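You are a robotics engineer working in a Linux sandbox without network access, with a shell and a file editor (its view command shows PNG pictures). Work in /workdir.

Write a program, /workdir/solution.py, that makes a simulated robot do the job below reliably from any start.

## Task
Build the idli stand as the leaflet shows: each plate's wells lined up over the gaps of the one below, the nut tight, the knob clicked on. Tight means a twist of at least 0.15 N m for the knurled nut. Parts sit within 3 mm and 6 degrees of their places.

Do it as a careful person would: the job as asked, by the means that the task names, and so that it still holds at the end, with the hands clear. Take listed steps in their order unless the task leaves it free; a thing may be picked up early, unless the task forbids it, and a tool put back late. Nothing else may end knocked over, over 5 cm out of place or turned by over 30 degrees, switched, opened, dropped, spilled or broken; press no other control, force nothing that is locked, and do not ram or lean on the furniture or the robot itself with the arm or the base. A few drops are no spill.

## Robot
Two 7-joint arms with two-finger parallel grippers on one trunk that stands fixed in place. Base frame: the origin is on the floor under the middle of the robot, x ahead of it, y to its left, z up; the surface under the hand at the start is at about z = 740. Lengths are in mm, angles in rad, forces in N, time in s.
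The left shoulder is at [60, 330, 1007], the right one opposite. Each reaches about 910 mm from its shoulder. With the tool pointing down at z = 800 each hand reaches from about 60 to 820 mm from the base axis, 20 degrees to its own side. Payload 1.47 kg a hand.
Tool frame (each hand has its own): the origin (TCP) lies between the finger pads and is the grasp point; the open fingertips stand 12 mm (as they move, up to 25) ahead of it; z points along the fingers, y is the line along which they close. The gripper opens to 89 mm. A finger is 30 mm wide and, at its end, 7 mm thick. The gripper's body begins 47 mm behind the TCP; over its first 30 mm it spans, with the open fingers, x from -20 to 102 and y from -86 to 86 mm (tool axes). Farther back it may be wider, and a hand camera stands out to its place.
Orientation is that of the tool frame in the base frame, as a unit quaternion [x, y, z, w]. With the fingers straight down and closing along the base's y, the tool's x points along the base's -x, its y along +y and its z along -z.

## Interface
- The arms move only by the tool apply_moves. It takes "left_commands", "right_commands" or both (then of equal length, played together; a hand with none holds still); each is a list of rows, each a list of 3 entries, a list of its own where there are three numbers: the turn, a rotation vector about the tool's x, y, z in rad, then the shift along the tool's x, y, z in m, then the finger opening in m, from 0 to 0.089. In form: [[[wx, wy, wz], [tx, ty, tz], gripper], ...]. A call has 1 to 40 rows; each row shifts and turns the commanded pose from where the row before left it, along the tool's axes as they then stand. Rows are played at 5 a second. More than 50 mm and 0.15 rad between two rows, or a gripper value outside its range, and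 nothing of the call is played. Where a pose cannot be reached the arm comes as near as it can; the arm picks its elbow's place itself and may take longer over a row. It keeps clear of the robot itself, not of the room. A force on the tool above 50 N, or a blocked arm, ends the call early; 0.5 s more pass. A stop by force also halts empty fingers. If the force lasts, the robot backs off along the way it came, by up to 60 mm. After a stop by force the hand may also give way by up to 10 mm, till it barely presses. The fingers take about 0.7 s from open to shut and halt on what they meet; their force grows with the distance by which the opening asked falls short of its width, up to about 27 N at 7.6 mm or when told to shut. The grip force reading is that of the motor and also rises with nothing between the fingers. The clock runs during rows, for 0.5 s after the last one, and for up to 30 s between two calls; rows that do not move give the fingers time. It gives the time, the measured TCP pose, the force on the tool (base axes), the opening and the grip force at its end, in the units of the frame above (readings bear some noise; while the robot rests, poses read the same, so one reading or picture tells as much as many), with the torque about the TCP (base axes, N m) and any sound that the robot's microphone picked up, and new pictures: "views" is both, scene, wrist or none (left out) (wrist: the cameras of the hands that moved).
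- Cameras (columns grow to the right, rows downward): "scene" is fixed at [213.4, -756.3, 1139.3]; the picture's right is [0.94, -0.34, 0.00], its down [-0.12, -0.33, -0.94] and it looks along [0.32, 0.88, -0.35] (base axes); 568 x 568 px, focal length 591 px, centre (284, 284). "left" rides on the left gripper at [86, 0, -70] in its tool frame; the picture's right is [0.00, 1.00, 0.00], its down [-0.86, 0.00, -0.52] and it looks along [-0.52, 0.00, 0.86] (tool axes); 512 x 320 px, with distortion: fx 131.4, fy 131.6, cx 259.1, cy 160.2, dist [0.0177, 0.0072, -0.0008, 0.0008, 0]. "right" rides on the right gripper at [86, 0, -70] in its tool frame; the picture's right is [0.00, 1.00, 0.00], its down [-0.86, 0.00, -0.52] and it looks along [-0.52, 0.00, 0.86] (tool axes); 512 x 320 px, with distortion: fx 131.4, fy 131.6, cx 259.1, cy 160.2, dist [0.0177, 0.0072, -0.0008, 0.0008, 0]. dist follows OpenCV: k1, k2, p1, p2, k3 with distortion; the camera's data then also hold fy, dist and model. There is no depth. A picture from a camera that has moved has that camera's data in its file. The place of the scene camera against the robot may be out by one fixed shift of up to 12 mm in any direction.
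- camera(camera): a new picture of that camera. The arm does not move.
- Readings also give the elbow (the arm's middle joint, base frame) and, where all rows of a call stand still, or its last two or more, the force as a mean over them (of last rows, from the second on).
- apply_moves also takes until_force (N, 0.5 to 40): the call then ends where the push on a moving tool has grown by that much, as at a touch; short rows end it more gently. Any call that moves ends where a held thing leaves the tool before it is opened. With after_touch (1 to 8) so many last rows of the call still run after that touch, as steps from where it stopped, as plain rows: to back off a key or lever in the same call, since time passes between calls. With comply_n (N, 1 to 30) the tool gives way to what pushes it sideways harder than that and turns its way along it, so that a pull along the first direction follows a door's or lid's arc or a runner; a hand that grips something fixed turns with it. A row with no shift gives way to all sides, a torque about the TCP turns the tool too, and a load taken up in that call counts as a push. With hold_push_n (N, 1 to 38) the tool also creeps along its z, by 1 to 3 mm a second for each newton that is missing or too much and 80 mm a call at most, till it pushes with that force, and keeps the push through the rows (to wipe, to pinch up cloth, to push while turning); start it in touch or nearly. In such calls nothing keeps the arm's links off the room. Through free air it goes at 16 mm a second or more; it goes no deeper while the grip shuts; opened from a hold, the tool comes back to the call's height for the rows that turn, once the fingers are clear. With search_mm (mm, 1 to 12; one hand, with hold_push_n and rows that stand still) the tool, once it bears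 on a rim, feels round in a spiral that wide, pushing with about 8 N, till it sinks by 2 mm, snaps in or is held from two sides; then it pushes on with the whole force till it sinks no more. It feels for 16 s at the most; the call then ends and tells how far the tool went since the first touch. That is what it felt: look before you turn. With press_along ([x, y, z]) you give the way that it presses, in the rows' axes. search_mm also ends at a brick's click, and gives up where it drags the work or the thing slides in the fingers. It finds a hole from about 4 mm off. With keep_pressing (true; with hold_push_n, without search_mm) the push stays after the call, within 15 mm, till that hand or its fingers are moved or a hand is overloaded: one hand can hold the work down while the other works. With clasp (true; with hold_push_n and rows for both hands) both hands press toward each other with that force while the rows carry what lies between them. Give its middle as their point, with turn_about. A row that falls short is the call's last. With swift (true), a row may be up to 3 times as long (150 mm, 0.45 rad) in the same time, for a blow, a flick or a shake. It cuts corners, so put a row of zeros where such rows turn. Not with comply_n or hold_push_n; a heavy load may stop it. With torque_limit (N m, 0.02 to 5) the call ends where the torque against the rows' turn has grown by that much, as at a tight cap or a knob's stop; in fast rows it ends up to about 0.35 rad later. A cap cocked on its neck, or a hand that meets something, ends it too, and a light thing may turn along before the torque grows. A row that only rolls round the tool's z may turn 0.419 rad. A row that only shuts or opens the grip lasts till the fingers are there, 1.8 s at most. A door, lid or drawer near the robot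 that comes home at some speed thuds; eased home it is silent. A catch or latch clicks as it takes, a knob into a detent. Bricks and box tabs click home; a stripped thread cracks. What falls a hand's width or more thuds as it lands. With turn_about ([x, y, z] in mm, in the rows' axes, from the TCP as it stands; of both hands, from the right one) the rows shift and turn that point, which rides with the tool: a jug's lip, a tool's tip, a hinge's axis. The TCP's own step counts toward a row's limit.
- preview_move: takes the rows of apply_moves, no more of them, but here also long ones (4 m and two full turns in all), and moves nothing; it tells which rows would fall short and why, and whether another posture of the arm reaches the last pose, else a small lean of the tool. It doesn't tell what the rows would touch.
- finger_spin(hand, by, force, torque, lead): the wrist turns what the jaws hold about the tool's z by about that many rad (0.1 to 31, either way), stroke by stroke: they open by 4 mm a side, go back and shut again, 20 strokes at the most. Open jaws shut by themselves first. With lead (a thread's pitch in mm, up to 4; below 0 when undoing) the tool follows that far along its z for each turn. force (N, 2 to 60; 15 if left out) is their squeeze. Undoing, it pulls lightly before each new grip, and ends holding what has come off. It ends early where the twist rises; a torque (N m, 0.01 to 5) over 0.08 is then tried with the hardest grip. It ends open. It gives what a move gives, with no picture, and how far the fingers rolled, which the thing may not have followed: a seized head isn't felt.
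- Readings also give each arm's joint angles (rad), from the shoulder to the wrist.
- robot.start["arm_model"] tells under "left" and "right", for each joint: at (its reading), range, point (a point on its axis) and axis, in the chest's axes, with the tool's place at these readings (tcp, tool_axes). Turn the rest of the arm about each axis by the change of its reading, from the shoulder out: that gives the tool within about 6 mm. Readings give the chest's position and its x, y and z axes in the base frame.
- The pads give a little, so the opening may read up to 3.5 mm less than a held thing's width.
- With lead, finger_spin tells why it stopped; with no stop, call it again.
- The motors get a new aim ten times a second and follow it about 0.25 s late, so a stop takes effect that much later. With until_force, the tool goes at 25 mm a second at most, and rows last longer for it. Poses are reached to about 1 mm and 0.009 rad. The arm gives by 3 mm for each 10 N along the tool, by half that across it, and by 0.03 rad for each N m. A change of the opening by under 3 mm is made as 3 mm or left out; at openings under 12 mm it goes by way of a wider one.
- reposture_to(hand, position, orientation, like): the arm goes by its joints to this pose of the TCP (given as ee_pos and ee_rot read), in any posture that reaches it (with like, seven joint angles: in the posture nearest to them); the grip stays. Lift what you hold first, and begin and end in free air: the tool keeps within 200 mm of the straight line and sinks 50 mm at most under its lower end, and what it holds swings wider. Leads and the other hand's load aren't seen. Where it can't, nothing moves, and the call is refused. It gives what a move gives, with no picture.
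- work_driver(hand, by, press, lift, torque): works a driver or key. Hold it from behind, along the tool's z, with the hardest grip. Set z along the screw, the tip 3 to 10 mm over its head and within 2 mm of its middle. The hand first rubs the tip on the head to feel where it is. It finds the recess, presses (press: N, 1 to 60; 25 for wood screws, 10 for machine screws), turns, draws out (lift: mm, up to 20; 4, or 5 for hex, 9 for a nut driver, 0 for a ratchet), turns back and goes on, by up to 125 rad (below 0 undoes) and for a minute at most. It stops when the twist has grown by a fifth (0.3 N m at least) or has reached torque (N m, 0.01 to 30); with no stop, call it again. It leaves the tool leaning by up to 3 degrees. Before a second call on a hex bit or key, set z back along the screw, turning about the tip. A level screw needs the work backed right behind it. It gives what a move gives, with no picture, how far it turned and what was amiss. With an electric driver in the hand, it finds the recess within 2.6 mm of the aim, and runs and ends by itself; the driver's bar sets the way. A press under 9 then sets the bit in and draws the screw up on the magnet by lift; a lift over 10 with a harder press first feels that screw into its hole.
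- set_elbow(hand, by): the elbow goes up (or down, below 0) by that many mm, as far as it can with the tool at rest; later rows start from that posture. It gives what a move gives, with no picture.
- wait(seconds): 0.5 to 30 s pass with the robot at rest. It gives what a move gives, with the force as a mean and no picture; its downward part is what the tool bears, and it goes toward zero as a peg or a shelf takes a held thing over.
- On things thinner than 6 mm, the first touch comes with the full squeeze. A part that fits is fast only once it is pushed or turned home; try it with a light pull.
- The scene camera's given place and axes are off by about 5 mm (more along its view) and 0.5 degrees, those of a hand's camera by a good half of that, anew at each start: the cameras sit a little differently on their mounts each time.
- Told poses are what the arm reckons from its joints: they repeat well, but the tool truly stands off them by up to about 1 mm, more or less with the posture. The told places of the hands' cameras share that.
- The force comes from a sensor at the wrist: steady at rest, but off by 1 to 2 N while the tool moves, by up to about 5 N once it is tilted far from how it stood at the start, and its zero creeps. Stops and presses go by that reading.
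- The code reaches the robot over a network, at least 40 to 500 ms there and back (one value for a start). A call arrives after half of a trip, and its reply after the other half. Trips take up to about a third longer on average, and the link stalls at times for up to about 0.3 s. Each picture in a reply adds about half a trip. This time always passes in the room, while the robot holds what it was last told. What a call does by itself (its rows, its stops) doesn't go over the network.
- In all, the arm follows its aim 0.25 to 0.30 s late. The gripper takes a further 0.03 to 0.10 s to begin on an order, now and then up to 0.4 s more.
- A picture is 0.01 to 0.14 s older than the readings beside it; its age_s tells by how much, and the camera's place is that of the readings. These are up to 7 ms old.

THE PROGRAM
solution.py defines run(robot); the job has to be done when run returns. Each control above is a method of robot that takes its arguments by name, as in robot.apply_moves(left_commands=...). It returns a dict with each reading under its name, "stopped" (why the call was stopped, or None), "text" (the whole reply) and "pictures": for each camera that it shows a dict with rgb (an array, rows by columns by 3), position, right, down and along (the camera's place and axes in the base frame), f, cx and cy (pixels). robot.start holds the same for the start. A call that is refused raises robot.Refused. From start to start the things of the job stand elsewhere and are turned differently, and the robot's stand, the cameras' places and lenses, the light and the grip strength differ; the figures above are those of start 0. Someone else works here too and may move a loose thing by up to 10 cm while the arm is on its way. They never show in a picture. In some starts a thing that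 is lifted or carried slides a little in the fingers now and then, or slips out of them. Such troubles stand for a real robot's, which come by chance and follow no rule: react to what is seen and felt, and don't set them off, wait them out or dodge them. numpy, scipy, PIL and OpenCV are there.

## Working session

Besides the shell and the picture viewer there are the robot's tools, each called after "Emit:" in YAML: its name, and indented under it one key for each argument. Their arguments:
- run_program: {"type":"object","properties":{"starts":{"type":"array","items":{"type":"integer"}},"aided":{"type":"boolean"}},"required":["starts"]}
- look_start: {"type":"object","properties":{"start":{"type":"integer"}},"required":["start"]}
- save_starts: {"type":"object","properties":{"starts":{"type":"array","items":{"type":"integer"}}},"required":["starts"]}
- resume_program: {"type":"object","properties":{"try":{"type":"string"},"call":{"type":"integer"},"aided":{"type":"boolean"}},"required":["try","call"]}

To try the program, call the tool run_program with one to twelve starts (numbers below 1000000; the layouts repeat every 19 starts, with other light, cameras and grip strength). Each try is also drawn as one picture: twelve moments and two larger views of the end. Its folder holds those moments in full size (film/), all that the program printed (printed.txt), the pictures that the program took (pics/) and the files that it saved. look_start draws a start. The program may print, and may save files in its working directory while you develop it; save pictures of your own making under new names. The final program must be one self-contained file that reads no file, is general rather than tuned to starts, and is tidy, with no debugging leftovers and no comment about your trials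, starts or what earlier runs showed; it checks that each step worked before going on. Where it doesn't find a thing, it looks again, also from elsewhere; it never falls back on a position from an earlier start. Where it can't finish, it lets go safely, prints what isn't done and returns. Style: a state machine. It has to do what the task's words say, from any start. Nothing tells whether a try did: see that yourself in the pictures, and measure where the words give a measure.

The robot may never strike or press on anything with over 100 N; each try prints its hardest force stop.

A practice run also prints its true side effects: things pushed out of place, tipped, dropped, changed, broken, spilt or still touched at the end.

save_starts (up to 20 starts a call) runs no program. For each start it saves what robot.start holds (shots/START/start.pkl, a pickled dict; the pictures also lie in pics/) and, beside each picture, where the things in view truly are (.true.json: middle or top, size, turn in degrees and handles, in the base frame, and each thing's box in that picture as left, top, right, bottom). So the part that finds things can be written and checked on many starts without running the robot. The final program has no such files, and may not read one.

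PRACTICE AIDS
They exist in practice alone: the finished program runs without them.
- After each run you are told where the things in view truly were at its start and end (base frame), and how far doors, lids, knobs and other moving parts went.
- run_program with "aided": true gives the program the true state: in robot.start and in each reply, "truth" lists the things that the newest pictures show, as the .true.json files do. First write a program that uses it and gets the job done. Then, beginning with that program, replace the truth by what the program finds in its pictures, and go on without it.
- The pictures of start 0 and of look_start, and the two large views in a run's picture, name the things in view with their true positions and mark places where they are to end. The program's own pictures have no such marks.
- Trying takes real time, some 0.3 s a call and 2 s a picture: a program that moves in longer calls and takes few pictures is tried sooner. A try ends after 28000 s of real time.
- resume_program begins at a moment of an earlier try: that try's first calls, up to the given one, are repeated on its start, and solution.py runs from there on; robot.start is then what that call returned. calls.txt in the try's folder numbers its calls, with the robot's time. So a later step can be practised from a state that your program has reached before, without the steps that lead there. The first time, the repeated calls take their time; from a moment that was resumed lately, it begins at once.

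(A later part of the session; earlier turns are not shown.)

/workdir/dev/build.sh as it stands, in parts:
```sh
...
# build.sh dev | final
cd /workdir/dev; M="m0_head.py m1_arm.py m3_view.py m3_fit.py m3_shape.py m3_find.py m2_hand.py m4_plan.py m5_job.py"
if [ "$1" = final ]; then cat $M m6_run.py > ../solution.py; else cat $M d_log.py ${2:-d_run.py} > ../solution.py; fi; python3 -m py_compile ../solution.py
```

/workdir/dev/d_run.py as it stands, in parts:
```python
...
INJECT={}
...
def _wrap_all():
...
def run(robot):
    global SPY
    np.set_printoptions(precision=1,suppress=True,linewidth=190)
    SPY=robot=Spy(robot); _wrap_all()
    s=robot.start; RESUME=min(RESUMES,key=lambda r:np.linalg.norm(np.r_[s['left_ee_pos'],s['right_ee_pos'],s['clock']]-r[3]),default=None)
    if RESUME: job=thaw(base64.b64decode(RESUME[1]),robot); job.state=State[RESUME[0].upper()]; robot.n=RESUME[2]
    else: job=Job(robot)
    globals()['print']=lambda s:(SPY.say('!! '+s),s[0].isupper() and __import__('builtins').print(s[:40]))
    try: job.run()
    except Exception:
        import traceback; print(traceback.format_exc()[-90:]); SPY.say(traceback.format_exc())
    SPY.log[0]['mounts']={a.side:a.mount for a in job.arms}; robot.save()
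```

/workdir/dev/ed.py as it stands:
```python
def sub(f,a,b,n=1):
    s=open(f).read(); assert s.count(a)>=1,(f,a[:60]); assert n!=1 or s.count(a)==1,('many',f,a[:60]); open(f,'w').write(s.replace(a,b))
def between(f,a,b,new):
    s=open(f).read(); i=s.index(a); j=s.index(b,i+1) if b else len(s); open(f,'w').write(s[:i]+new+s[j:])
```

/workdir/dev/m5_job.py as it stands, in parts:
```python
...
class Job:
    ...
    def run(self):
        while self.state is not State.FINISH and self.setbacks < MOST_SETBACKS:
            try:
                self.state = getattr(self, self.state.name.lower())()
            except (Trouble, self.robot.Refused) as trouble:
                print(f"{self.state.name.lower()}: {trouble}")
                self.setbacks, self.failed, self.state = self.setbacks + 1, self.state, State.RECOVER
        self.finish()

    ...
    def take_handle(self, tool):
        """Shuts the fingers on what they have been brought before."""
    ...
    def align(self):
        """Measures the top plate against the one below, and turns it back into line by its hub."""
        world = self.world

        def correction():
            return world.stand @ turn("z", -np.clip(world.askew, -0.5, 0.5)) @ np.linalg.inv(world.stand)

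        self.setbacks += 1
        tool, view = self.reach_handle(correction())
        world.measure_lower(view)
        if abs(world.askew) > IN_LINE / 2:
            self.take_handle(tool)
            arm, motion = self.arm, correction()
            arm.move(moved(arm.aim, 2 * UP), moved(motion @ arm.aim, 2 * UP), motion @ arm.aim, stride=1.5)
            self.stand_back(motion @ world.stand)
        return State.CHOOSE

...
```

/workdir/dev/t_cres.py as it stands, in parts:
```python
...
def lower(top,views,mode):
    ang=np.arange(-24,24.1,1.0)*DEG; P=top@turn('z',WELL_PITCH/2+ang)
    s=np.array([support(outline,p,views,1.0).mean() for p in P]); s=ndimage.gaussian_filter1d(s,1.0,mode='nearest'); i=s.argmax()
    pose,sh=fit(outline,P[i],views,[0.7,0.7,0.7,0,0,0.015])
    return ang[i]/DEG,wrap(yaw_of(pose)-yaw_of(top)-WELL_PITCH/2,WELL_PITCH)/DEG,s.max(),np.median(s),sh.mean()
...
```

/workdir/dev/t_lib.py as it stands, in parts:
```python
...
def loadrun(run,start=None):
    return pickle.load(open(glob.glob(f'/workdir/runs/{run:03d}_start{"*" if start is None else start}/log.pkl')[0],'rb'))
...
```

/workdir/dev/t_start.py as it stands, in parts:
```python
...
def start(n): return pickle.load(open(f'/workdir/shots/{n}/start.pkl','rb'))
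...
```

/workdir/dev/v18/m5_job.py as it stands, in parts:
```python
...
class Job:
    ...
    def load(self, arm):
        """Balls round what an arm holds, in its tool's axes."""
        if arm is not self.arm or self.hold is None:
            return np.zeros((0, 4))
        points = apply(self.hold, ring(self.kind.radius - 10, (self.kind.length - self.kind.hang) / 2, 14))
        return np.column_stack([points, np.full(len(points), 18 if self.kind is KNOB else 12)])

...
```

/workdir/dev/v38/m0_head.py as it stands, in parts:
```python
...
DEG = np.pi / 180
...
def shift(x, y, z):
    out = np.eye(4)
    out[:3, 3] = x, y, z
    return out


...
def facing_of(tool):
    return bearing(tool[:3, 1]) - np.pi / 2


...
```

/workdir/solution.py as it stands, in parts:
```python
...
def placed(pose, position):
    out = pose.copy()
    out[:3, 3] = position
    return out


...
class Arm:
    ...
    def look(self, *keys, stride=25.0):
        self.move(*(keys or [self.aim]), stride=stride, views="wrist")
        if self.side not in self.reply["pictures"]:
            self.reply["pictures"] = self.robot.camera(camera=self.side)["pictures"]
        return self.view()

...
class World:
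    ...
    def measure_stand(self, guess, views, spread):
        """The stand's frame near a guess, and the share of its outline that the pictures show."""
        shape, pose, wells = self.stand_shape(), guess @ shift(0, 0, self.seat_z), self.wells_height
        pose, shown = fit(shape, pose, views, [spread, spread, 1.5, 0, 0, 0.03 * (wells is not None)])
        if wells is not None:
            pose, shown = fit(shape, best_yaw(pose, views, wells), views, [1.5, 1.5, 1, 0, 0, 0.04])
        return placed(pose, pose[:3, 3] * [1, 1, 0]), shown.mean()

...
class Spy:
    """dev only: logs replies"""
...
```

```bash
cd /workdir/dev; export OMP_NUM_THREADS=1
cat > t_al.py <<'E'
from t_survey import *
run,st,c0,c1=map(int,sys.argv[1:5]); L=loadrun(run,st)
for e in L[c0:c1]:
    s=[k[:-9] for k in e['kw'] if 'commands' in k]; s=s[0] if s else e['kw'].get('hand')
    if not s: continue
    P=shift(*e[s+'_ee_pos']); P[:3,:3]=Rotation.from_quat(e[s+'_ee_rot']).as_matrix()
    T=sorted([t for t in e.get('truth') or [] if t['name']=='idli plate' and t['centre'][2]>765],key=lambda t:t['centre'][2])
    print(e['call'],e['tag'],s[0],e['kw'].get(s+'_commands'),P[:3,3].round(1),'face %.1f'%(facing_of(P)/DEG),'F',np.round(e[s+'_wrist_force'],1),'Mz %.3f'%e[s+'_moment'][2],'op',e[s+'_opening'],(e['stopped'] or '')[:20],[(t['centre'][:2],t['yaw']) for t in T[-1:]])
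E
python3 t_al.py 40 8 188 232; echo; python3 t_al.py 40 1 336 364
```

```text
188 align l 4 [550.   70.8 925.4] face 40.3 F [0.5 1.3 0.4] Mz -0.070 op 34.5  []
189 align l 5 [ 549.9   71.1 1009.3] face 40.3 F [0.4 1.2 0.4] Mz -0.070 op 34.5  []
190 align l None [ 553.1  119.2 1045.7] face -263.6 F [0.1 0.5 0.3] Mz -0.040 op 34.5  []
191 align l None [ 551.3  141.3 1098. ] face -208.5 F [ 0.1  0.3 -0.5] Mz -0.020 op 34.5  []
192 align l None [ 576.2  145.8 1044.2] face -157.2 F [ 0.1 -1.3 -0.6] Mz -0.020 op 34.5  []
193 align l None [ 612.5  152.1 1008.5] face -109.1 F [ 0.2 -1.8 -1.2] Mz -0.050 op 34.5  []
194 align l 3 [ 612.3  151.8 1008.8] face -109.2 F [ 0.2 -1.8 -1.2] Mz -0.050 op 34.5  [([600.0, 113.0], 176.0)]
195 align l 7 [612.1 151.7 893.9] face -109.3 F [ 0.4 -1.6 -1.1] Mz -0.060 op 34.5  [([600.0, 113.0], 176.0)]
196 align l 25 [600.7 117.9 846.4] face -109.2 F [ 0.4 -1.7 -1. ] Mz -0.060 op 34.5  []
197 align l 2 [600.8 117.9 846.5] face -109.2 F [ 0.7 -1.6 -0.9] Mz -0.060 op 19.5  []
198 align l 8 [601.6 117.3 846.5] face -120.0 F [ 0.3 -1.6 -1.6] Mz -0.070 op 19.5  []
199 align l 2 [601.6 117.3 846.6] face -120.0 F [ 0.3 -1.9 -1.2] Mz -0.070 op 34.0  []
200 align l 8 [619.1 148.4 894.5] face -120.1 F [ 0.4 -1.9 -1.1] Mz -0.080 op 34.0  [([599.0, 113.0], 172.0)]
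201 align l 4 [631.2 170.  926.2] face -120.0 F [ 0.1 -1.9 -1.1] Mz -0.060 op 34.0  []
202 align l 5 [ 631.6  169.5 1009.8] face -119.9 F [ 0.2 -1.1 -0.8] Mz -0.020 op 34.0  []
203 align l None [ 614.9  149.5 1008.9] face -112.8 F [ 0.5 -1.7 -1.3] Mz -0.080 op 34.0  []
204 align l 3 [ 615.   149.7 1008.8] face -112.8 F [ 0.5 -1.8 -1.3] Mz -0.080 op 34.0  [([599.0, 113.0], 172.0)]
205 align l 7 [614.1 149.6 894.2] face -112.8 F [ 0.4 -1.9 -1.2] Mz -0.080 op 34.0  [([599.0, 113.0], 172.0)]
206 align l 25 [600.5 115.5 846.5] face -112.8 F [ 0.3 -2.2 -1.2] Mz -0.080 op 34.0  []
207 align l 2 [600.4 115.4 846.4] face -112.9 F [ 0.4 -2.2 -1.1] Mz -0.090 op 19.2  []
208 align l 8 [600.9 115.5 846.5] face -120.5 F [ 0.5 -2.  -1.8] Mz -0.090 op 19.2  []
209 align l 2 [600.9 115.5 846.5] face -120.5 F [ 0.5 -2.  -1.1] Mz -0.100 op 34.0  []
210 align l 7 [619.1 147.3 894.6] face -120.5 F [ 0.1 -2.1 -1.4] Mz -0.070 op 34.0  [([600.0, 113.0], 171.0)]
211 align l 4 [631.9 167.6 926.2] face -120.4 F [ 0.2 -2.  -1.6] Mz -0.080 op 34.0  []
212 align l 5 [ 631.2  168.1 1009.3] face -120.3 F [ 0.1 -1.  -0.7] Mz -0.020 op 34.0  []
213 align l None [ 614.4  148.4 1009.4] face -113.9 F [ 0.3 -1.9 -1.2] Mz -0.070 op 34.0  []
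214 align l 3 [ 614.7  148.9 1008.4] face -113.8 F [ 0.3 -1.7 -1.5] Mz -0.060 op 34.0  [([600.0, 113.0], 171.0)]
215 align l 7 [615.  149.1 894.3] face -113.8 F [ 0.5 -1.9 -1.2] Mz -0.080 op 34.0  [([600.0, 113.0], 171.0)]
216 align l 24 [599.8 115.9 846.3] face -113.8 F [ 0.2 -1.8 -1.1] Mz -0.050 op 34.0  []
217 align l 2 [599.8 115.8 846.5] face -113.9 F [ 0.2 -1.9 -0.7] Mz -0.050 op 19.5  []
218 align l 8 [600.3 115.8 846.5] face -120.2 F [ 0.2 -1.9 -1.9] Mz -0.070 op 19.5  []
219 align l 2 [600.2 115.8 846.8] face -120.2 F [ 0.2 -1.9 -1.1] Mz -0.070 op 34.0  []
220 align l 7 [619.  147.1 894.5] face -120.1 F [ 0.2 -1.8 -1.3] Mz -0.060 op 34.0  [([600.0, 113.0], 171.0)]
221 align l 4 [631.1 168.1 925.5] face -120.0 F [ 0.5 -1.9 -1.2] Mz -0.090 op 34.0  []
222 align l 6 [ 631.1  168.1 1009.5] face -120.3 F [ 0.  -0.9 -1. ] Mz -0.020 op 34.0  []
223 align l None [ 615.5  149.5 1008.7] face -114.6 F [ 0.3 -1.8 -1.6] Mz -0.070 op 34.0  []
224 align l 3 [ 615.5  149.  1008.9] face -114.5 F [ 0.3 -1.8 -1.4] Mz -0.070 op 34.0  [([600.0, 113.0], 171.0)]
225 align l 7 [615.3 149.2 894.3] face -114.6 F [ 0.4 -1.9 -1.3] Mz -0.080 op 34.0  [([600.0, 113.0], 171.0)]
226 align l 24 [600.4 116.2 846.6] face -114.5 F [ 0.5 -2.  -1.1] Mz -0.090 op 34.0  []
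227 align l 2 [600.3 116.1 846.3] face -114.5 F [ 0.5 -2.3 -1. ] Mz -0.090 op 19.5  []
228 align l 7 [600.8 115.7 846.3] face -120.1 F [ 0.5 -2.  -2.1] Mz -0.090 op 19.5  []
229 align l 2 [600.8 115.8 846.3] face -120.1 F [ 0.5 -1.9 -1.2] Mz -0.090 op 34.0  []
230 align l 8 [619.1 147.7 894.3] face -120.1 F [ 0.3 -1.9 -1.4] Mz -0.090 op 34.0  [([600.0, 113.0], 171.0)]
231 align l 4 [630.6 168.3 925.6] face -120.1 F [ 0.4 -1.9 -1.2] Mz -0.090 op 34.0  []

336 align l 3 [ 480.3   16.1 1009.1] face 84.8 F [0.  0.6 0.2] Mz 0.000 op 33.6  [([482.0, 55.0], 145.0)]
337 align l 7 [480.7  16.6 894.1] face 84.8 F [0.3 0.5 0.3] Mz 0.020 op 33.6  [([482.0, 55.0], 145.0)]
338 align l 24 [482.1  52.7 846.5] face 84.8 F [0.1 0.3 0.4] Mz 0.000 op 33.6  []
339 align l 2 [482.   52.6 846.6] face 84.8 F [0.4 0.4 0.1] Mz 0.020 op 19.6  []
340 align l 7 [482.3  52.7 846.5] face 89.6 F [-0.6  1.7  0.7] Mz 0.010 op 19.6  []
341 align l 2 [482.2  52.7 846.5] face 89.6 F [0.2 0.3 0.4] Mz 0.020 op 34.0  []
342 align l 8 [481.8  16.3 894.4] face 89.6 F [-0.1  0.3  0.3] Mz 0.000 op 34.0  [([482.0, 54.0], 156.0)]
343 align l 4 [481.4  -7.6 925.8] face 89.7 F [ 0.2  0.5 -0.1] Mz 0.000 op 34.0  []
344 align l 6 [ 481.5   -7.8 1009.7] face 89.5 F [0.4 0.1 0.1] Mz 0.020 op 34.0  []
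345 align l None [ 475.2   15.5 1008.8] face 80.6 F [0.4 0.3 0.2] Mz 0.020 op 34.0  []
346 align l 3 [ 475.2   15.5 1008.9] face 80.7 F [0.4 0.4 0.1] Mz 0.020 op 34.0  [([482.0, 54.0], 156.0)]
347 align l 7 [474.7  16.1 894.3] face 80.7 F [0.3 0.3 0.5] Mz 0.020 op 34.0  [([482.0, 54.0], 156.0)]
348 align l 24 [481.   51.6 846.4] face 80.7 F [0.  0.2 0.4] Mz -0.010 op 34.0  []
349 align l 2 [481.   51.7 846.4] face 80.7 F [0.1 0.3 0.5] Mz 0.000 op 19.6  []
350 align l 7 [480.6  51.8 846.4] face 74.3 F [0.5 0.5 0.4] Mz 0.020 op 19.6  []
351 align l 2 [480.6  51.8 846.4] face 74.3 F [0.4 0.2 0.3] Mz 0.030 op 34.0  []
352 align l 8 [470.8  16.6 894.5] face 74.3 F [0.5 0.4 0.4] Mz 0.030 op 34.0  [([481.0, 54.0], 142.0)]
353 align l 4 [463.2  -6.4 925.7] face 74.2 F [0.3 0.7 0.1] Mz 0.000 op 34.0  []
354 align l 6 [ 463.8   -6.5 1009.2] face 74.3 F [0.1 0.3 0.5] Mz 0.000 op 34.0  []
355 align l None [ 475.7   15.1 1009.1] face 82.1 F [0.8 0.2 0.4] Mz 0.060 op 34.0  []
356 align l 3 [ 476.    15.3 1009. ] face 82.1 F [0.3 0.1 0.2] Mz 0.030 op 34.0  [([481.0, 54.0], 142.0)]
357 align l 7 [476.   15.3 894.2] face 82.2 F [0.1 0.2 0.3] Mz 0.000 op 34.0  [([481.0, 54.0], 142.0)]
358 align l 25 [480.4  51.  846.1] face 82.2 F [0.2 0.2 0.3] Mz 0.020 op 34.0  []
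359 align l 2 [480.6  51.1 846.2] face 82.1 F [0.6 0.4 0.4] Mz 0.010 op 19.6  []
360 align l 8 [481.5  50.8 846.3] face 89.8 F [ 0.5  0.4 -0.6] Mz 0.030 op 19.6  []
361 align l 2 [481.6  50.8 846.3] face 89.8 F [0.2 0.1 0.4] Mz 0.020 op 34.0  []
362 align l 8 [481.5  14.8 894.3] face 89.8 F [0.3 0.2 0.3] Mz 0.020 op 34.0  [([482.0, 54.0], 156.0)]
363 align l 4 [481.4  -9.7 926.6] face 89.8 F [ 0.1  0.1 -0.1] Mz 0.010 op 34.0  []
```

```bash
cd /workdir/dev; export OMP_NUM_THREADS=1
python3 - <<'E'
import sys; sys.path.insert(0,'.')
from ed import *
sub('m5_job.py','''            self.take_handle(tool)
            arm, motion = self.arm, correction()
''','''            self.take_handle(tool)
            gripped, _ = world.measure_stand(world.stand, [self.arm.look()], 1.5)
            world.stand = placed(gripped, world.stand[:3, 3])
            arm, motion = self.arm, correction()
''')
sub('m5_job.py','''        """Measures the top plate against the one below, and turns it back into line by its hub."""''','''        """Turns the top plate back into line with the one below; it is measured anew once its hub is gripped."""''')
sub('m5_job.py','''            except (Trouble, self.robot.Refused) as trouble:
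                print(f"{self.state.name.lower()}: {trouble}")''','''            except (Trouble, self.robot.Refused, ValueError, cv2.error) as trouble:
                print(f"{self.state.name.lower()}: {trouble}")''')
E
sed -n '/def measure_held/,/^def /p' m3_find.py; grep -n "^def \|^class " m3_find.py
./build.sh dev; echo "INJECT=dict(first=(1,7),most=8,count=3,kinds='x',yaw=1)" >> ../solution.py; python3 -m py_compile ../solution.py
```

```text
def measure_held(kind, expected, view):
    """Where a part lies in the fingers, and the share of its outline that the picture shows there.

    The camera sees a small part from the side, so it tells no more than its height."""
    if not kind.hang:
        return fit(kind.shape, expected, [view], [0, 0, 2, 0, 0, 0])
    spin = 0.05 * (kind is PLATE)
    closing = expected[:3, :3].T @ view.tool[:3, 1]
    steady = fit(kind.shape, expected, [view], [0, 0, 0.7, 0, 0, spin])
    spread = [3, 3, 3, 0.06, 0.06, spin] if kind is PLATE else [3, 0.3, 3, 0.005, 0.06, 0]
    swings = [twist(np.r_[0, 0, 0, angle * DEG * closing]) for angle in range(-16, 17, 8)]
    slid = best_fit(fit(kind.shape, expected @ about_middle(kind, swung), [view], spread) for swung in swings)
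    return slid if slid[1][0] > steady[1][0] + 0.12 else steady
9:class Ground:
73:def find_leaflet(views):
88:def near_views(views, point, count=3):
96:def best_yaw(pose, views, height=0.0):
103:def plate_below(eye):
110:def measure_disc(guesses, views):
122:def edge_planes(view, points):
135:def leaning_rims(views, centre, in_air):
159:def find_discs(ground, views, wanted, fallen):
178:def find_parts(ground, views, wanted, fallen):
196:def measure_big(part, views):
214:def measure_small(part, views, floors, cramped):
261:def measure_held(kind, expected, view):
```

Emit:
run_program:
  starts: [0,1,3,8,9,13,14,15]
  aided: true

```text
start 0: the program ran to its end; ended at 755 s after 331 calls; force stops 0; side effects: none; picture: runs/041_start0/film.png
truly, at the start (base frame, mm): idli stand foot middle [568.0, 110.0, 832.0], turned -73.0 degrees; idli plate middle [443.0, 461.0, 759.0], turned 100.0 degrees; brass spacer middle [636.0, 512.0, 755.0], turned 145.0 degrees; idli plate middle [443.0, 289.0, 759.0], turned 165.0 degrees; brass spacer middle [585.0, 250.0, 759.0], turned 90.0 degrees; idli plate middle [597.0, 375.0, 759.0], turned 130.0 degrees; brass spacer middle [645.0, 250.0, 759.0], turned 90.0 degrees; idli plate middle [443.0, -69.0, 759.0], turned -170.0 degrees; brass spacer middle [585.0, -30.0, 759.0], turned 90.0 degrees; idli plate middle [443.0, -241.0, 759.0], turned 115.0 degrees; brass spacer middle [565.0, -286.0, 755.0], turned -50.0 degrees; drip hood middle [597.0, -155.0, 759.0], turned 90.0 degrees; knurled nut middle [645.0, -30.0, 755.0], turned 90.0 degrees; black lifting knob middle [645.0, -280.0, 764.0], turned 90.0 degrees; hood board middle [520.0, -155.0, 749.0], turned -90.0 degrees; plate board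 middle [520.0, 375.0, 749.0], turned -90.0 degrees
truly, at the end (base frame, mm): idli stand foot middle [568.0, 110.0, 832.0], turned -73.0 degrees; idli plate middle [569.0, 110.0, 839.0], turned 119.0 degrees; brass spacer middle [568.0, 110.0, 855.0], turned 144.0 degrees; idli plate middle [568.0, 110.0, 791.0], turned 119.0 degrees; idli plate middle [568.0, 110.0, 815.0], turned 59.0 degrees; idli plate middle [569.0, 110.0, 767.0], turned 179.0 degrees; idli plate middle [443.0, -241.0, 759.0], turned 115.0 degrees; brass spacer middle [565.0, -286.0, 755.0], turned -50.0 degrees; drip hood middle [597.0, -155.0, 759.0], turned 90.0 degrees; knurled nut middle [645.0, -30.0, 755.0], turned 90.0 degrees; black lifting knob middle [645.0, -280.0, 764.0], turned 90.0 degrees; plate board middle [520.0, 375.0, 749.0], turned -90.0 degrees; folded orange t-shirt middle [535.0, -694.0, 771.0], turned -89.0 degrees; folded white t-shirt middle [545.0, -690.0, 750.0], turned -91.0 degrees
Not done: plate (step 9), spacer (step 1

start 1: the program ran to its end; ended at 475 s after 208 calls; force stops 0; side effects: none; picture: runs/041_start1/film.png
truly, at the start (base frame, mm): idli stand foot middle [482.0, 54.0, 832.0], turned -116.0 degrees; idli plate middle [393.0, 411.0, 759.0], turned 100.0 degrees; brass spacer middle [500.0, 459.0, 755.0], turned 169.0 degrees; idli plate middle [393.0, 239.0, 759.0], turned 165.0 degrees; brass spacer middle [535.0, 200.0, 759.0], turned 90.0 degrees; idli plate middle [547.0, 325.0, 759.0], turned 130.0 degrees; brass spacer middle [595.0, 200.0, 759.0], turned 90.0 degrees; idli plate middle [376.0, -124.0, 759.0], turned -170.0 degrees; brass spacer middle [517.0, -84.0, 759.0], turned 90.0 degrees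; idli plate middle [377.0, -296.0, 759.0], turned 115.0 degrees; brass spacer middle [519.0, -334.0, 759.0], turned 90.0 degrees; drip hood middle [530.0, -209.0, 759.0], turned 90.0 degrees; knurled nut middle [577.0, -83.0, 755.0], turned 90.0 degrees; black lifting knob middle [579.0, -333.0, 764.0], turned 90.0 degrees; hood board middle [453.0, -209.0, 749.0], turned -90.0 degrees; plate board middle [470.0, 325.0, 749.0], turned -90.0 degrees
truly, at the end (base frame, mm): idli stand foot middle [483.0, 54.0, 832.0], turned -116.0 degrees; idli plate middle [393.0, 411.0, 759.0], turned 100.0 degrees; brass spacer middle [500.0, 459.0, 755.0], turned 169.0 degrees; idli plate middle [483.0, 53.0, 767.0], turned 147.0 degrees; idli plate middle [483.0, 54.0, 815.0], turned 161.0 degrees; brass spacer middle [482.0, 54.0, 832.0], turned 83.0 degrees; idli plate middle [483.0, 53.0, 791.0], turned -154.0 degrees; idli plate middle [377.0, -296.0, 759.0], turned 115.0 degrees; brass spacer middle [519.0, -334.0, 759.0], turned 90.0 degrees; drip hood middle [530.0, -209.0, 759.0], turned 90.0 degrees; knurled nut middle [577.0, -83.0, 755.0], turned 90.0 degrees; black lifting knob middle [579.0, -333.0, 764.0], turned 90.0 degrees; plate board middle [470.0, 325.0, 749.0], turned -90.0 degrees; folded orange t-shirt middle [485.0, -744.0, 771.0], turned -89.0 degrees; folded white t-shirt middle [495.0, -740.0, 750.0], turned -91.0 degrees; hood board middle [453.0, -209.0, 749.0], turned -90.0 degrees
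Not done: plate (step 7), spacer (step 8

start 3: the program ran to its end; ended at 960 s after 454 calls; force stops 0; side effects: none; picture: runs/041_start3/film.png
truly, at the start (base frame, mm): idli stand foot middle [633.0, 64.0, 832.0], turned 90.0 degrees; idli plate middle [543.0, 411.0, 759.0], turned 100.0 degrees; brass spacer middle [714.0, 465.0, 755.0], turned -105.0 degrees; idli plate middle [543.0, 239.0, 759.0], turned 165.0 degrees; brass spacer middle [690.0, 184.0, 757.0], turned 35.0 degrees; idli plate middle [697.0, 325.0, 759.0], turned 130.0 degrees; brass spacer middle [745.0, 200.0, 759.0], turned 90.0 degrees; idli plate middle [542.0, -124.0, 759.0], turned -170.0 degrees; brass spacer middle [881.0, -223.0, 746.0], turned -89.0 degrees; idli plate middle [543.0, -296.0, 759.0], turned 115.0 degrees; brass spacer middle [683.0, -317.0, 755.0], turned -149.0 degrees; drip hood middle [697.0, -210.0, 759.0], turned 90.0 degrees; knurled nut middle [744.0, -85.0, 755.0], turned 90.0 degrees; black lifting knob middle [745.0, -335.0, 764.0], turned 90.0 degrees; plate board middle [620.0, 325.0, 749.0], turned -90.0 degrees; hood board middle [620.0, -210.0, 749.0], turned -90.0 degrees
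truly, at the end (base frame, mm): idli stand foot middle [635.0, 64.0, 832.0], turned 90.0 degrees; idli plate middle [635.0, 64.0, 815.0], turned 45.0 degrees; idli plate middle [635.0, 63.0, 767.0], turned 165.0 degrees; idli plate middle [634.0, 63.0, 839.0], turned 103.0 degrees; idli plate middle [635.0, 64.0, 791.0], turned -135.0 degrees; brass spacer middle [881.0, -223.0, 746.0], turned -89.0 degrees; idli plate middle [635.0, 63.0, 863.0], turned 164.0 degrees; drip hood middle [697.0, -210.0, 759.0], turned 90.0 degrees; knurled nut middle [744.0, -85.0, 755.0], turned 90.0 degrees; black lifting knob middle [745.0, -335.0, 764.0], turned 90.0 degrees; plate board middle [620.0, 325.0, 749.0], turned -90.0 degrees
Not done: spacer (step 10), hood (step 1

start 8: the program ran to its end; ended at 524 s after 247 calls; force stops 0; side effects: none; picture: runs/041_start8/film.png
truly, at the start (base frame, mm): idli stand foot middle [599.0, 114.0, 832.0], turned -94.0 degrees; idli plate middle [446.0, 481.0, 759.0], turned -104.0 degrees; brass spacer middle [667.0, 537.0, 755.0], turned -131.0 degrees; idli plate middle [493.0, 289.0, 759.0], turned 165.0 degrees; brass spacer middle [635.0, 250.0, 759.0], turned 90.0 degrees; idli plate middle [647.0, 375.0, 759.0], turned 130.0 degrees; brass spacer middle [695.0, 250.0, 759.0], turned 90.0 degrees; idli plate middle [493.0, -69.0, 759.0], turned -170.0 degrees; brass spacer middle [635.0, -30.0, 759.0], turned 90.0 degrees; idli plate middle [493.0, -241.0, 759.0], turned 115.0 degrees; brass spacer middle [651.0, -278.0, 758.0], turned 36.0 degrees; drip hood middle [647.0, -155.0, 759.0], turned 90.0 degrees; knurled nut middle [691.0, -18.0, 755.0], turned 121.0 degrees; black lifting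 knob middle [803.0, -283.0, 755.0], turned 176.0 degrees; plate board middle [570.0, 375.0, 749.0], turned -90.0 degrees; hood board middle [570.0, -155.0, 749.0], turned -90.0 degrees
truly, at the end (base frame, mm): idli stand foot middle [599.0, 115.0, 832.0], turned -94.0 degrees; idli plate middle [599.0, 116.0, 815.0], turned 180.0 degrees; brass spacer middle [695.0, 250.0, 759.0], turned 90.0 degrees; idli plate middle [600.0, 116.0, 767.0], turned -180.0 degrees; idli plate middle [599.0, 116.0, 791.0], turned 120.0 degrees; brass spacer middle [651.0, -278.0, 758.0], turned 36.0 degrees; drip hood middle [647.0, -155.0, 759.0], turned 90.0 degrees; knurled nut middle [691.0, -18.0, 755.0], turned 121.0 degrees; black lifting knob middle [803.0, -283.0, 755.0], turned 176.0 degrees; plate board middle [570.0, 375.0, 749.0], turned -90.0 degrees; folded orange t-shirt middle [585.0, -694.0, 771.0], turned -89.0 degrees; folded white t-shirt middle [595.0, -690.0, 750.0], turned -91.0 degrees
Not done: spacer (step 6), plate (step 7

start 9: the program ran to its end; ended at 504 s after 194 calls; force stops 0; side effects: none; picture: runs/041_start9/film.png
truly, at the start (base frame, mm): idli stand foot middle [440.0, 66.0, 832.0], turned -9.0 degrees; idli plate middle [393.0, 411.0, 759.0], turned 100.0 degrees; brass spacer middle [620.0, 496.0, 751.0], turned -15.0 degrees; idli plate middle [393.0, 239.0, 759.0], turned 165.0 degrees; brass spacer middle [548.0, 192.0, 758.0], turned -150.0 degrees; idli plate middle [547.0, 325.0, 759.0], turned 130.0 degrees; brass spacer middle [595.0, 200.0, 759.0], turned 90.0 degrees; idli plate middle [391.0, -114.0, 759.0], turned -172.0 degrees; brass spacer middle [534.0, -80.0, 759.0], turned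 88.0 degrees; idli plate middle [386.0, -286.0, 759.0], turned 113.0 degrees; brass spacer middle [526.0, -330.0, 759.0], turned 88.0 degrees; drip hood middle [542.0, -205.0, 759.0], turned 88.0 degrees; knurled nut middle [743.0, -261.0, 746.0], turned -148.0 degrees; black lifting knob middle [600.0, -335.0, 764.0], turned 106.0 degrees; plate board middle [470.0, 325.0, 749.0], turned -90.0 degrees; hood board middle [465.0, -203.0, 749.0], turned -92.0 degrees
truly, at the end (base frame, mm): idli stand foot middle [442.0, 66.0, 832.0], turned -9.0 degrees; idli plate middle [393.0, 411.0, 759.0], turned 100.0 degrees; brass spacer middle [620.0, 496.0, 751.0], turned -15.0 degrees; idli plate middle [442.0, 66.0, 767.0], turned 165.0 degrees; brass spacer middle [548.0, 192.0, 758.0], turned -150.0 degrees; idli plate middle [442.0, 67.0, 815.0], turned 164.0 degrees; idli plate middle [442.0, 66.0, 791.0], turned -135.0 degrees; idli plate middle [386.0, -286.0, 759.0], turned 113.0 degrees; brass spacer middle [526.0, -330.0, 759.0], turned 88.0 degrees; drip hood middle [542.0, -205.0, 759.0], turned 88.0 degrees; knurled nut middle [743.0, -261.0, 746.0], turned -148.0 degrees; black lifting knob middle [600.0, -335.0, 764.0], turned 106.0 degrees; plate board middle [470.0, 325.0, 749.0], turned -90.0 degrees; folded orange t-shirt middle [485.0, -744.0, 771.0], turned -89.0 degrees; folded white t-shirt middle [495.0, -740.0, 750.0], turned -91.0 degrees; red napkin middle [627.0, 627.0, 755.0], its own corners [[659.0, 660.0, 741.0], [709.0, 610.0, 741.0], [672.0, 549.0, 741.0], [536.0, 702.0, 741.0]], 32% lying open
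Not done: spacer (step 6), plate (step 7

start 13: the program ran to its end; ended at 694 s after 281 calls; force stops 0; side effects: none; picture: runs/041_start13/film.png
truly, at the start (base frame, mm): idli stand foot middle [661.0, 201.0, 832.0], turned -88.0 degrees; idli plate middle [543.0, 561.0, 759.0], turned 100.0 degrees; brass spacer middle [668.0, 634.0, 755.0], turned 157.0 degrees; idli plate middle [478.0, 227.0, 750.0], turned -77.0 degrees; brass spacer middle [688.0, 332.0, 755.0], turned -84.0 degrees; idli plate middle [697.0, 475.0, 759.0], turned 130.0 degrees; brass spacer middle [744.0, 335.0, 758.0], turned 173.0 degrees; idli plate middle [527.0, 29.0, 759.0], turned -170.0 degrees; brass spacer middle [668.0, 69.0, 759.0], turned 90.0 degrees; idli plate middle [528.0, -143.0, 759.0], turned 115.0 degrees; brass spacer middle [652.0, -184.0, 755.0], turned -10.0 degrees; drip hood middle [681.0, -56.0, 759.0], turned 90.0 degrees; knurled nut middle [728.0, 70.0, 755.0], turned 90.0 degrees; black lifting knob middle [789.0, -165.0, 755.0], turned -84.0 degrees; hood board middle [604.0, -56.0, 749.0], turned -90.0 degrees
truly, at the end (base frame, mm): idli stand foot middle [662.0, 201.0, 832.0], turned -88.0 degrees; idli plate middle [543.0, 561.0, 759.0], turned 100.0 degrees; brass spacer middle [668.0, 634.0, 755.0], turned 157.0 degrees; idli plate middle [662.0, 202.0, 767.0], turned -92.0 degrees; idli plate middle [697.0, 475.0, 759.0], turned 130.0 degrees; brass spacer middle [744.0, 335.0, 758.0], turned 173.0 degrees; idli plate middle [662.0, 201.0, 791.0], turned -153.0 degrees; idli plate middle [662.0, 200.0, 815.0], turned 146.0 degrees; brass spacer middle [662.0, 201.0, 832.0], turned -46.0 degrees; drip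 hood middle [682.0, -57.0, 759.0], turned 91.0 degrees; knurled nut middle [729.0, 68.0, 755.0], turned 91.0 degrees; black lifting knob middle [789.0, -165.0, 755.0], turned -84.0 degrees; plate board middle [620.0, 475.0, 749.0], turned -90.0 degrees; folded orange t-shirt middle [635.0, -594.0, 771.0], turned -89.0 degrees; folded white t-shirt middle [645.0, -590.0, 750.0], turned -91.0 degrees
Not done: plate (step 7), spacer (step 8

start 14: the program ran to its end; ended at 362 s after 154 calls; force stops 0; side effects: none; picture: runs/041_start14/film.png
truly, at the start (base frame, mm): idli stand foot middle [643.0, 165.0, 832.0], turned -88.0 degrees; idli plate middle [490.0, 574.0, 759.0], turned -80.0 degrees; brass spacer middle [633.0, 583.0, 755.0], turned -17.0 degrees; idli plate middle [543.0, 339.0, 759.0], turned 165.0 degrees; brass spacer middle [687.0, 282.0, 755.0], turned 118.0 degrees; idli plate middle [697.0, 425.0, 759.0], turned 130.0 degrees; brass spacer middle [745.0, 300.0, 759.0], turned 90.0 degrees; idli plate middle [528.0, -20.0, 759.0], turned -169.0 degrees; brass spacer middle [670.0, 20.0, 759.0], turned 91.0 degrees; idli plate middle [530.0, -192.0, 759.0], turned 116.0 degrees; brass spacer middle [672.0, -230.0, 759.0], turned 91.0 degrees; drip hood middle [683.0, -105.0, 759.0], turned 91.0 degrees; knurled nut middle [730.0, 21.0, 755.0], turned 91.0 degrees; black lifting knob middle [798.0, -215.0, 755.0], turned -180.0 degrees; hood board middle [606.0, -105.0, 749.0], turned -89.0 degrees
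truly, at the end (base frame, mm): idli stand foot middle [644.0, 167.0, 832.0], turned -88.0 degrees; idli plate middle [490.0, 574.0, 759.0], turned -80.0 degrees; brass spacer middle [633.0, 583.0, 755.0], turned -17.0 degrees; idli plate middle [543.0, 339.0, 759.0], turned 165.0 degrees; brass spacer middle [644.0, 167.0, 808.0], turned 126.0 degrees; idli plate middle [697.0, 425.0, 759.0], turned 130.0 degrees; brass spacer middle [745.0, 300.0, 759.0], turned 90.0 degrees; idli plate middle [644.0, 167.0, 767.0], turned -179.0 degrees; idli plate middle [644.0, 167.0, 791.0], turned 121.0 degrees; brass spacer middle [672.0, -230.0, 759.0], turned 91.0 degrees; drip hood middle [683.0, -105.0, 759.0], turned 91.0 degrees; knurled nut middle [730.0, 21.0, 755.0], turned 91.0 degrees; black lifting knob middle [798.0, -215.0, 755.0], turned -180.0 degrees; plate board middle [620.0, 425.0, 749.0], turned -90.0 degrees; folded orange t-shirt middle [635.0, -644.0, 771.0], turned -89.0 degrees; folded white t-shirt middle [645.0, -640.0, 750.0], turned -91.0 degrees
Not done: plate (step 5), spacer (step 6

start 15: the program ran to its end; ended at 636 s after 237 calls; force stops 0; side effects: none; picture: runs/041_start15/film.png
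truly, at the start (base frame, mm): idli stand foot middle [460.0, 210.0, 832.0], turned -90.0 degrees; idli plate middle [343.0, 561.0, 759.0], turned 100.0 degrees; brass spacer middle [558.0, 608.0, 755.0], turned -128.0 degrees; idli plate middle [277.0, 218.0, 750.0], turned -109.0 degrees; brass spacer middle [464.0, 333.0, 755.0], turned -32.0 degrees; idli plate middle [497.0, 475.0, 759.0], turned 130.0 degrees; brass spacer middle [545.0, 350.0, 759.0], turned 90.0 degrees; idli plate middle [344.0, 25.0, 759.0], turned -171.0 degrees; brass spacer middle [670.0, -56.0, 746.0], turned 143.0 degrees; idli plate middle [340.0, -147.0, 759.0], turned 114.0 degrees; brass spacer middle [481.0, -189.0, 759.0], turned 89.0 degrees; drip hood middle [496.0, -65.0, 759.0], turned 89.0 degrees; knurled nut middle [547.0, 59.0, 755.0], turned 89.0 degrees; black lifting knob middle [541.0, -191.0, 764.0], turned 89.0 degrees; hood board middle [419.0, -63.0, 749.0], turned -91.0 degrees; plate board middle [420.0, 475.0, 749.0], turned -90.0 degrees
truly, at the end (base frame, mm): idli stand foot middle [460.0, 210.0, 832.0], turned -90.0 degrees; idli plate middle [459.0, 210.0, 839.0], turned 74.0 degrees; brass spacer middle [558.0, 608.0, 755.0], turned -128.0 degrees; idli plate middle [459.0, 210.0, 767.0], turned -106.0 degrees; idli plate middle [459.0, 210.0, 815.0], turned 134.0 degrees; idli plate middle [459.0, 210.0, 791.0], turned -166.0 degrees; idli plate middle [340.0, -147.0, 759.0], turned 114.0 degrees; brass spacer middle [481.0, -189.0, 759.0], turned 89.0 degrees; drip hood middle [496.0, -65.0, 759.0], turned 89.0 degrees; knurled nut middle [547.0, 59.0, 755.0], turned 89.0 degrees; black lifting knob middle [541.0, -191.0, 764.0], turned 89.0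 degrees; folded orange t-shirt middle [435.0, -595.0, 771.0], turned -89.0 degrees; plate board middle [420.0, 475.0, 749.0], turned -90.0 degrees; folded white t-shirt middle [445.0, -590.0, 750.0], turned -91.0 degrees
Not done: spacer (step 8), plate (step 9
```

```bash
cd /workdir/dev; for s in 0 1 3 8 9 13 14 15; do echo "== $s"; grep "^!!\|lower\|align\|slide\|STAGE" ../runs/041_start$s/trace.txt | cut -c1-100; done
```

```text
== 0
!! INJECT yaw -7.5 at 6 late False
!! approach: the plate is not where it was seen
     lower 29.1 -> 29.1 askew -7.5
[7 t677 c298 cpu1] align 
!! Not done: plate (step 9), spacer (step 10), hood (step 11), nut (step 12), knob (step 13)
== 1
!! INJECT yaw 15.1 at 4 late True
!! seat: the plate has left the fingers
!! Not done: plate (step 7), spacer (step 8), plate (step 9), spacer (step 10), hood (step 11), nut 
== 3
!! INJECT yaw -7.5 at 6 late True
!! thread: the plate has left the fingers
!! approach: the spacer is not where it was seen
!! carry: the plate has left the fingers
     lower 14.6 -> 14.6 askew -7.1
[8 t880 c418 cpu1] align 
!! Not done: spacer (step 10), hood (step 11), nut (step 12), knob (step 13)
== 8
!! INJECT yaw -10.7 at 2 late True
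     lower 150.1 -> 150.1 askew -10.2
[4 t454 c214 cpu1] align 
!! Not done: spacer (step 6), plate (step 7), spacer (step 8), plate (step 9), spacer (step 10), hoo
== 9
!! INJECT yaw -12.7 at 2 late False
     lower 14.9 -> 14.9 askew -13.0
[3 t319 c124 cpu1] align 
!! Not done: spacer (step 6), plate (step 7), spacer (step 8), plate (step 9), spacer (step 10), hoo
== 13
!! INJECT yaw 10.7 at 4 late False
!! approach: the plate is not where it was seen
     lower 56.6 -> 56.6 askew 11.0
[5 t582 c238 cpu1] align 
!! Not done: plate (step 7), spacer (step 8), plate (step 9), spacer (step 10), hood (step 11), nut 
== 14
!! INJECT yaw -19.6 at 2 late False
     lower 31.2 -> 31.2 askew -20.8
[3 t272 c112 cpu1] align 
!! Not done: plate (step 5), spacer (step 6), plate (step 7), spacer (step 8), plate (step 9), space
== 15
!! INJECT yaw -5.3 at 4 late True
     lower -76.1 -> -76.1 askew -4.8
[6 t554 c206 cpu1] align 
!! Not done: spacer (step 8), plate (step 9), spacer (step 10), hood (step 11), nut (step 12), knob 
```

```bash
cd /workdir/dev; export OMP_NUM_THREADS=1
python3 - <<'E'
import sys; sys.path.insert(0,'.')
from ed import *
sub('d_run.py',"    SPY=robot=Spy(robot); _wrap_all()\n","    if list(robot.start['left_ee_pos']) in INJECT.get('skip',[]): INJECT.clear()\n    SPY=robot=Spy(robot); _wrap_all()\n")
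E
./build.sh dev; python3 - <<'E' >> ../solution.py
import pickle
s=[list(pickle.load(open(f'/workdir/runs/038_start{n}/log.pkl','rb'))[0]['left_ee_pos']) for n in (174,202)]
print(f"INJECT=dict(first=(11,12),most=11,kinds='nk',low=0.5,span=(0,45),skip={s})")
E
tail -1 ../solution.py; python3 -m py_compile ../solution.py; mkdir -p v42; cp m*.py v42/
```

```text
INJECT=dict(first=(11,12),most=11,kinds='nk',low=0.5,span=(0,45),skip=[[417.8, 197.8, 1051.6], [402.3, 228.4, 1068.1]])
```

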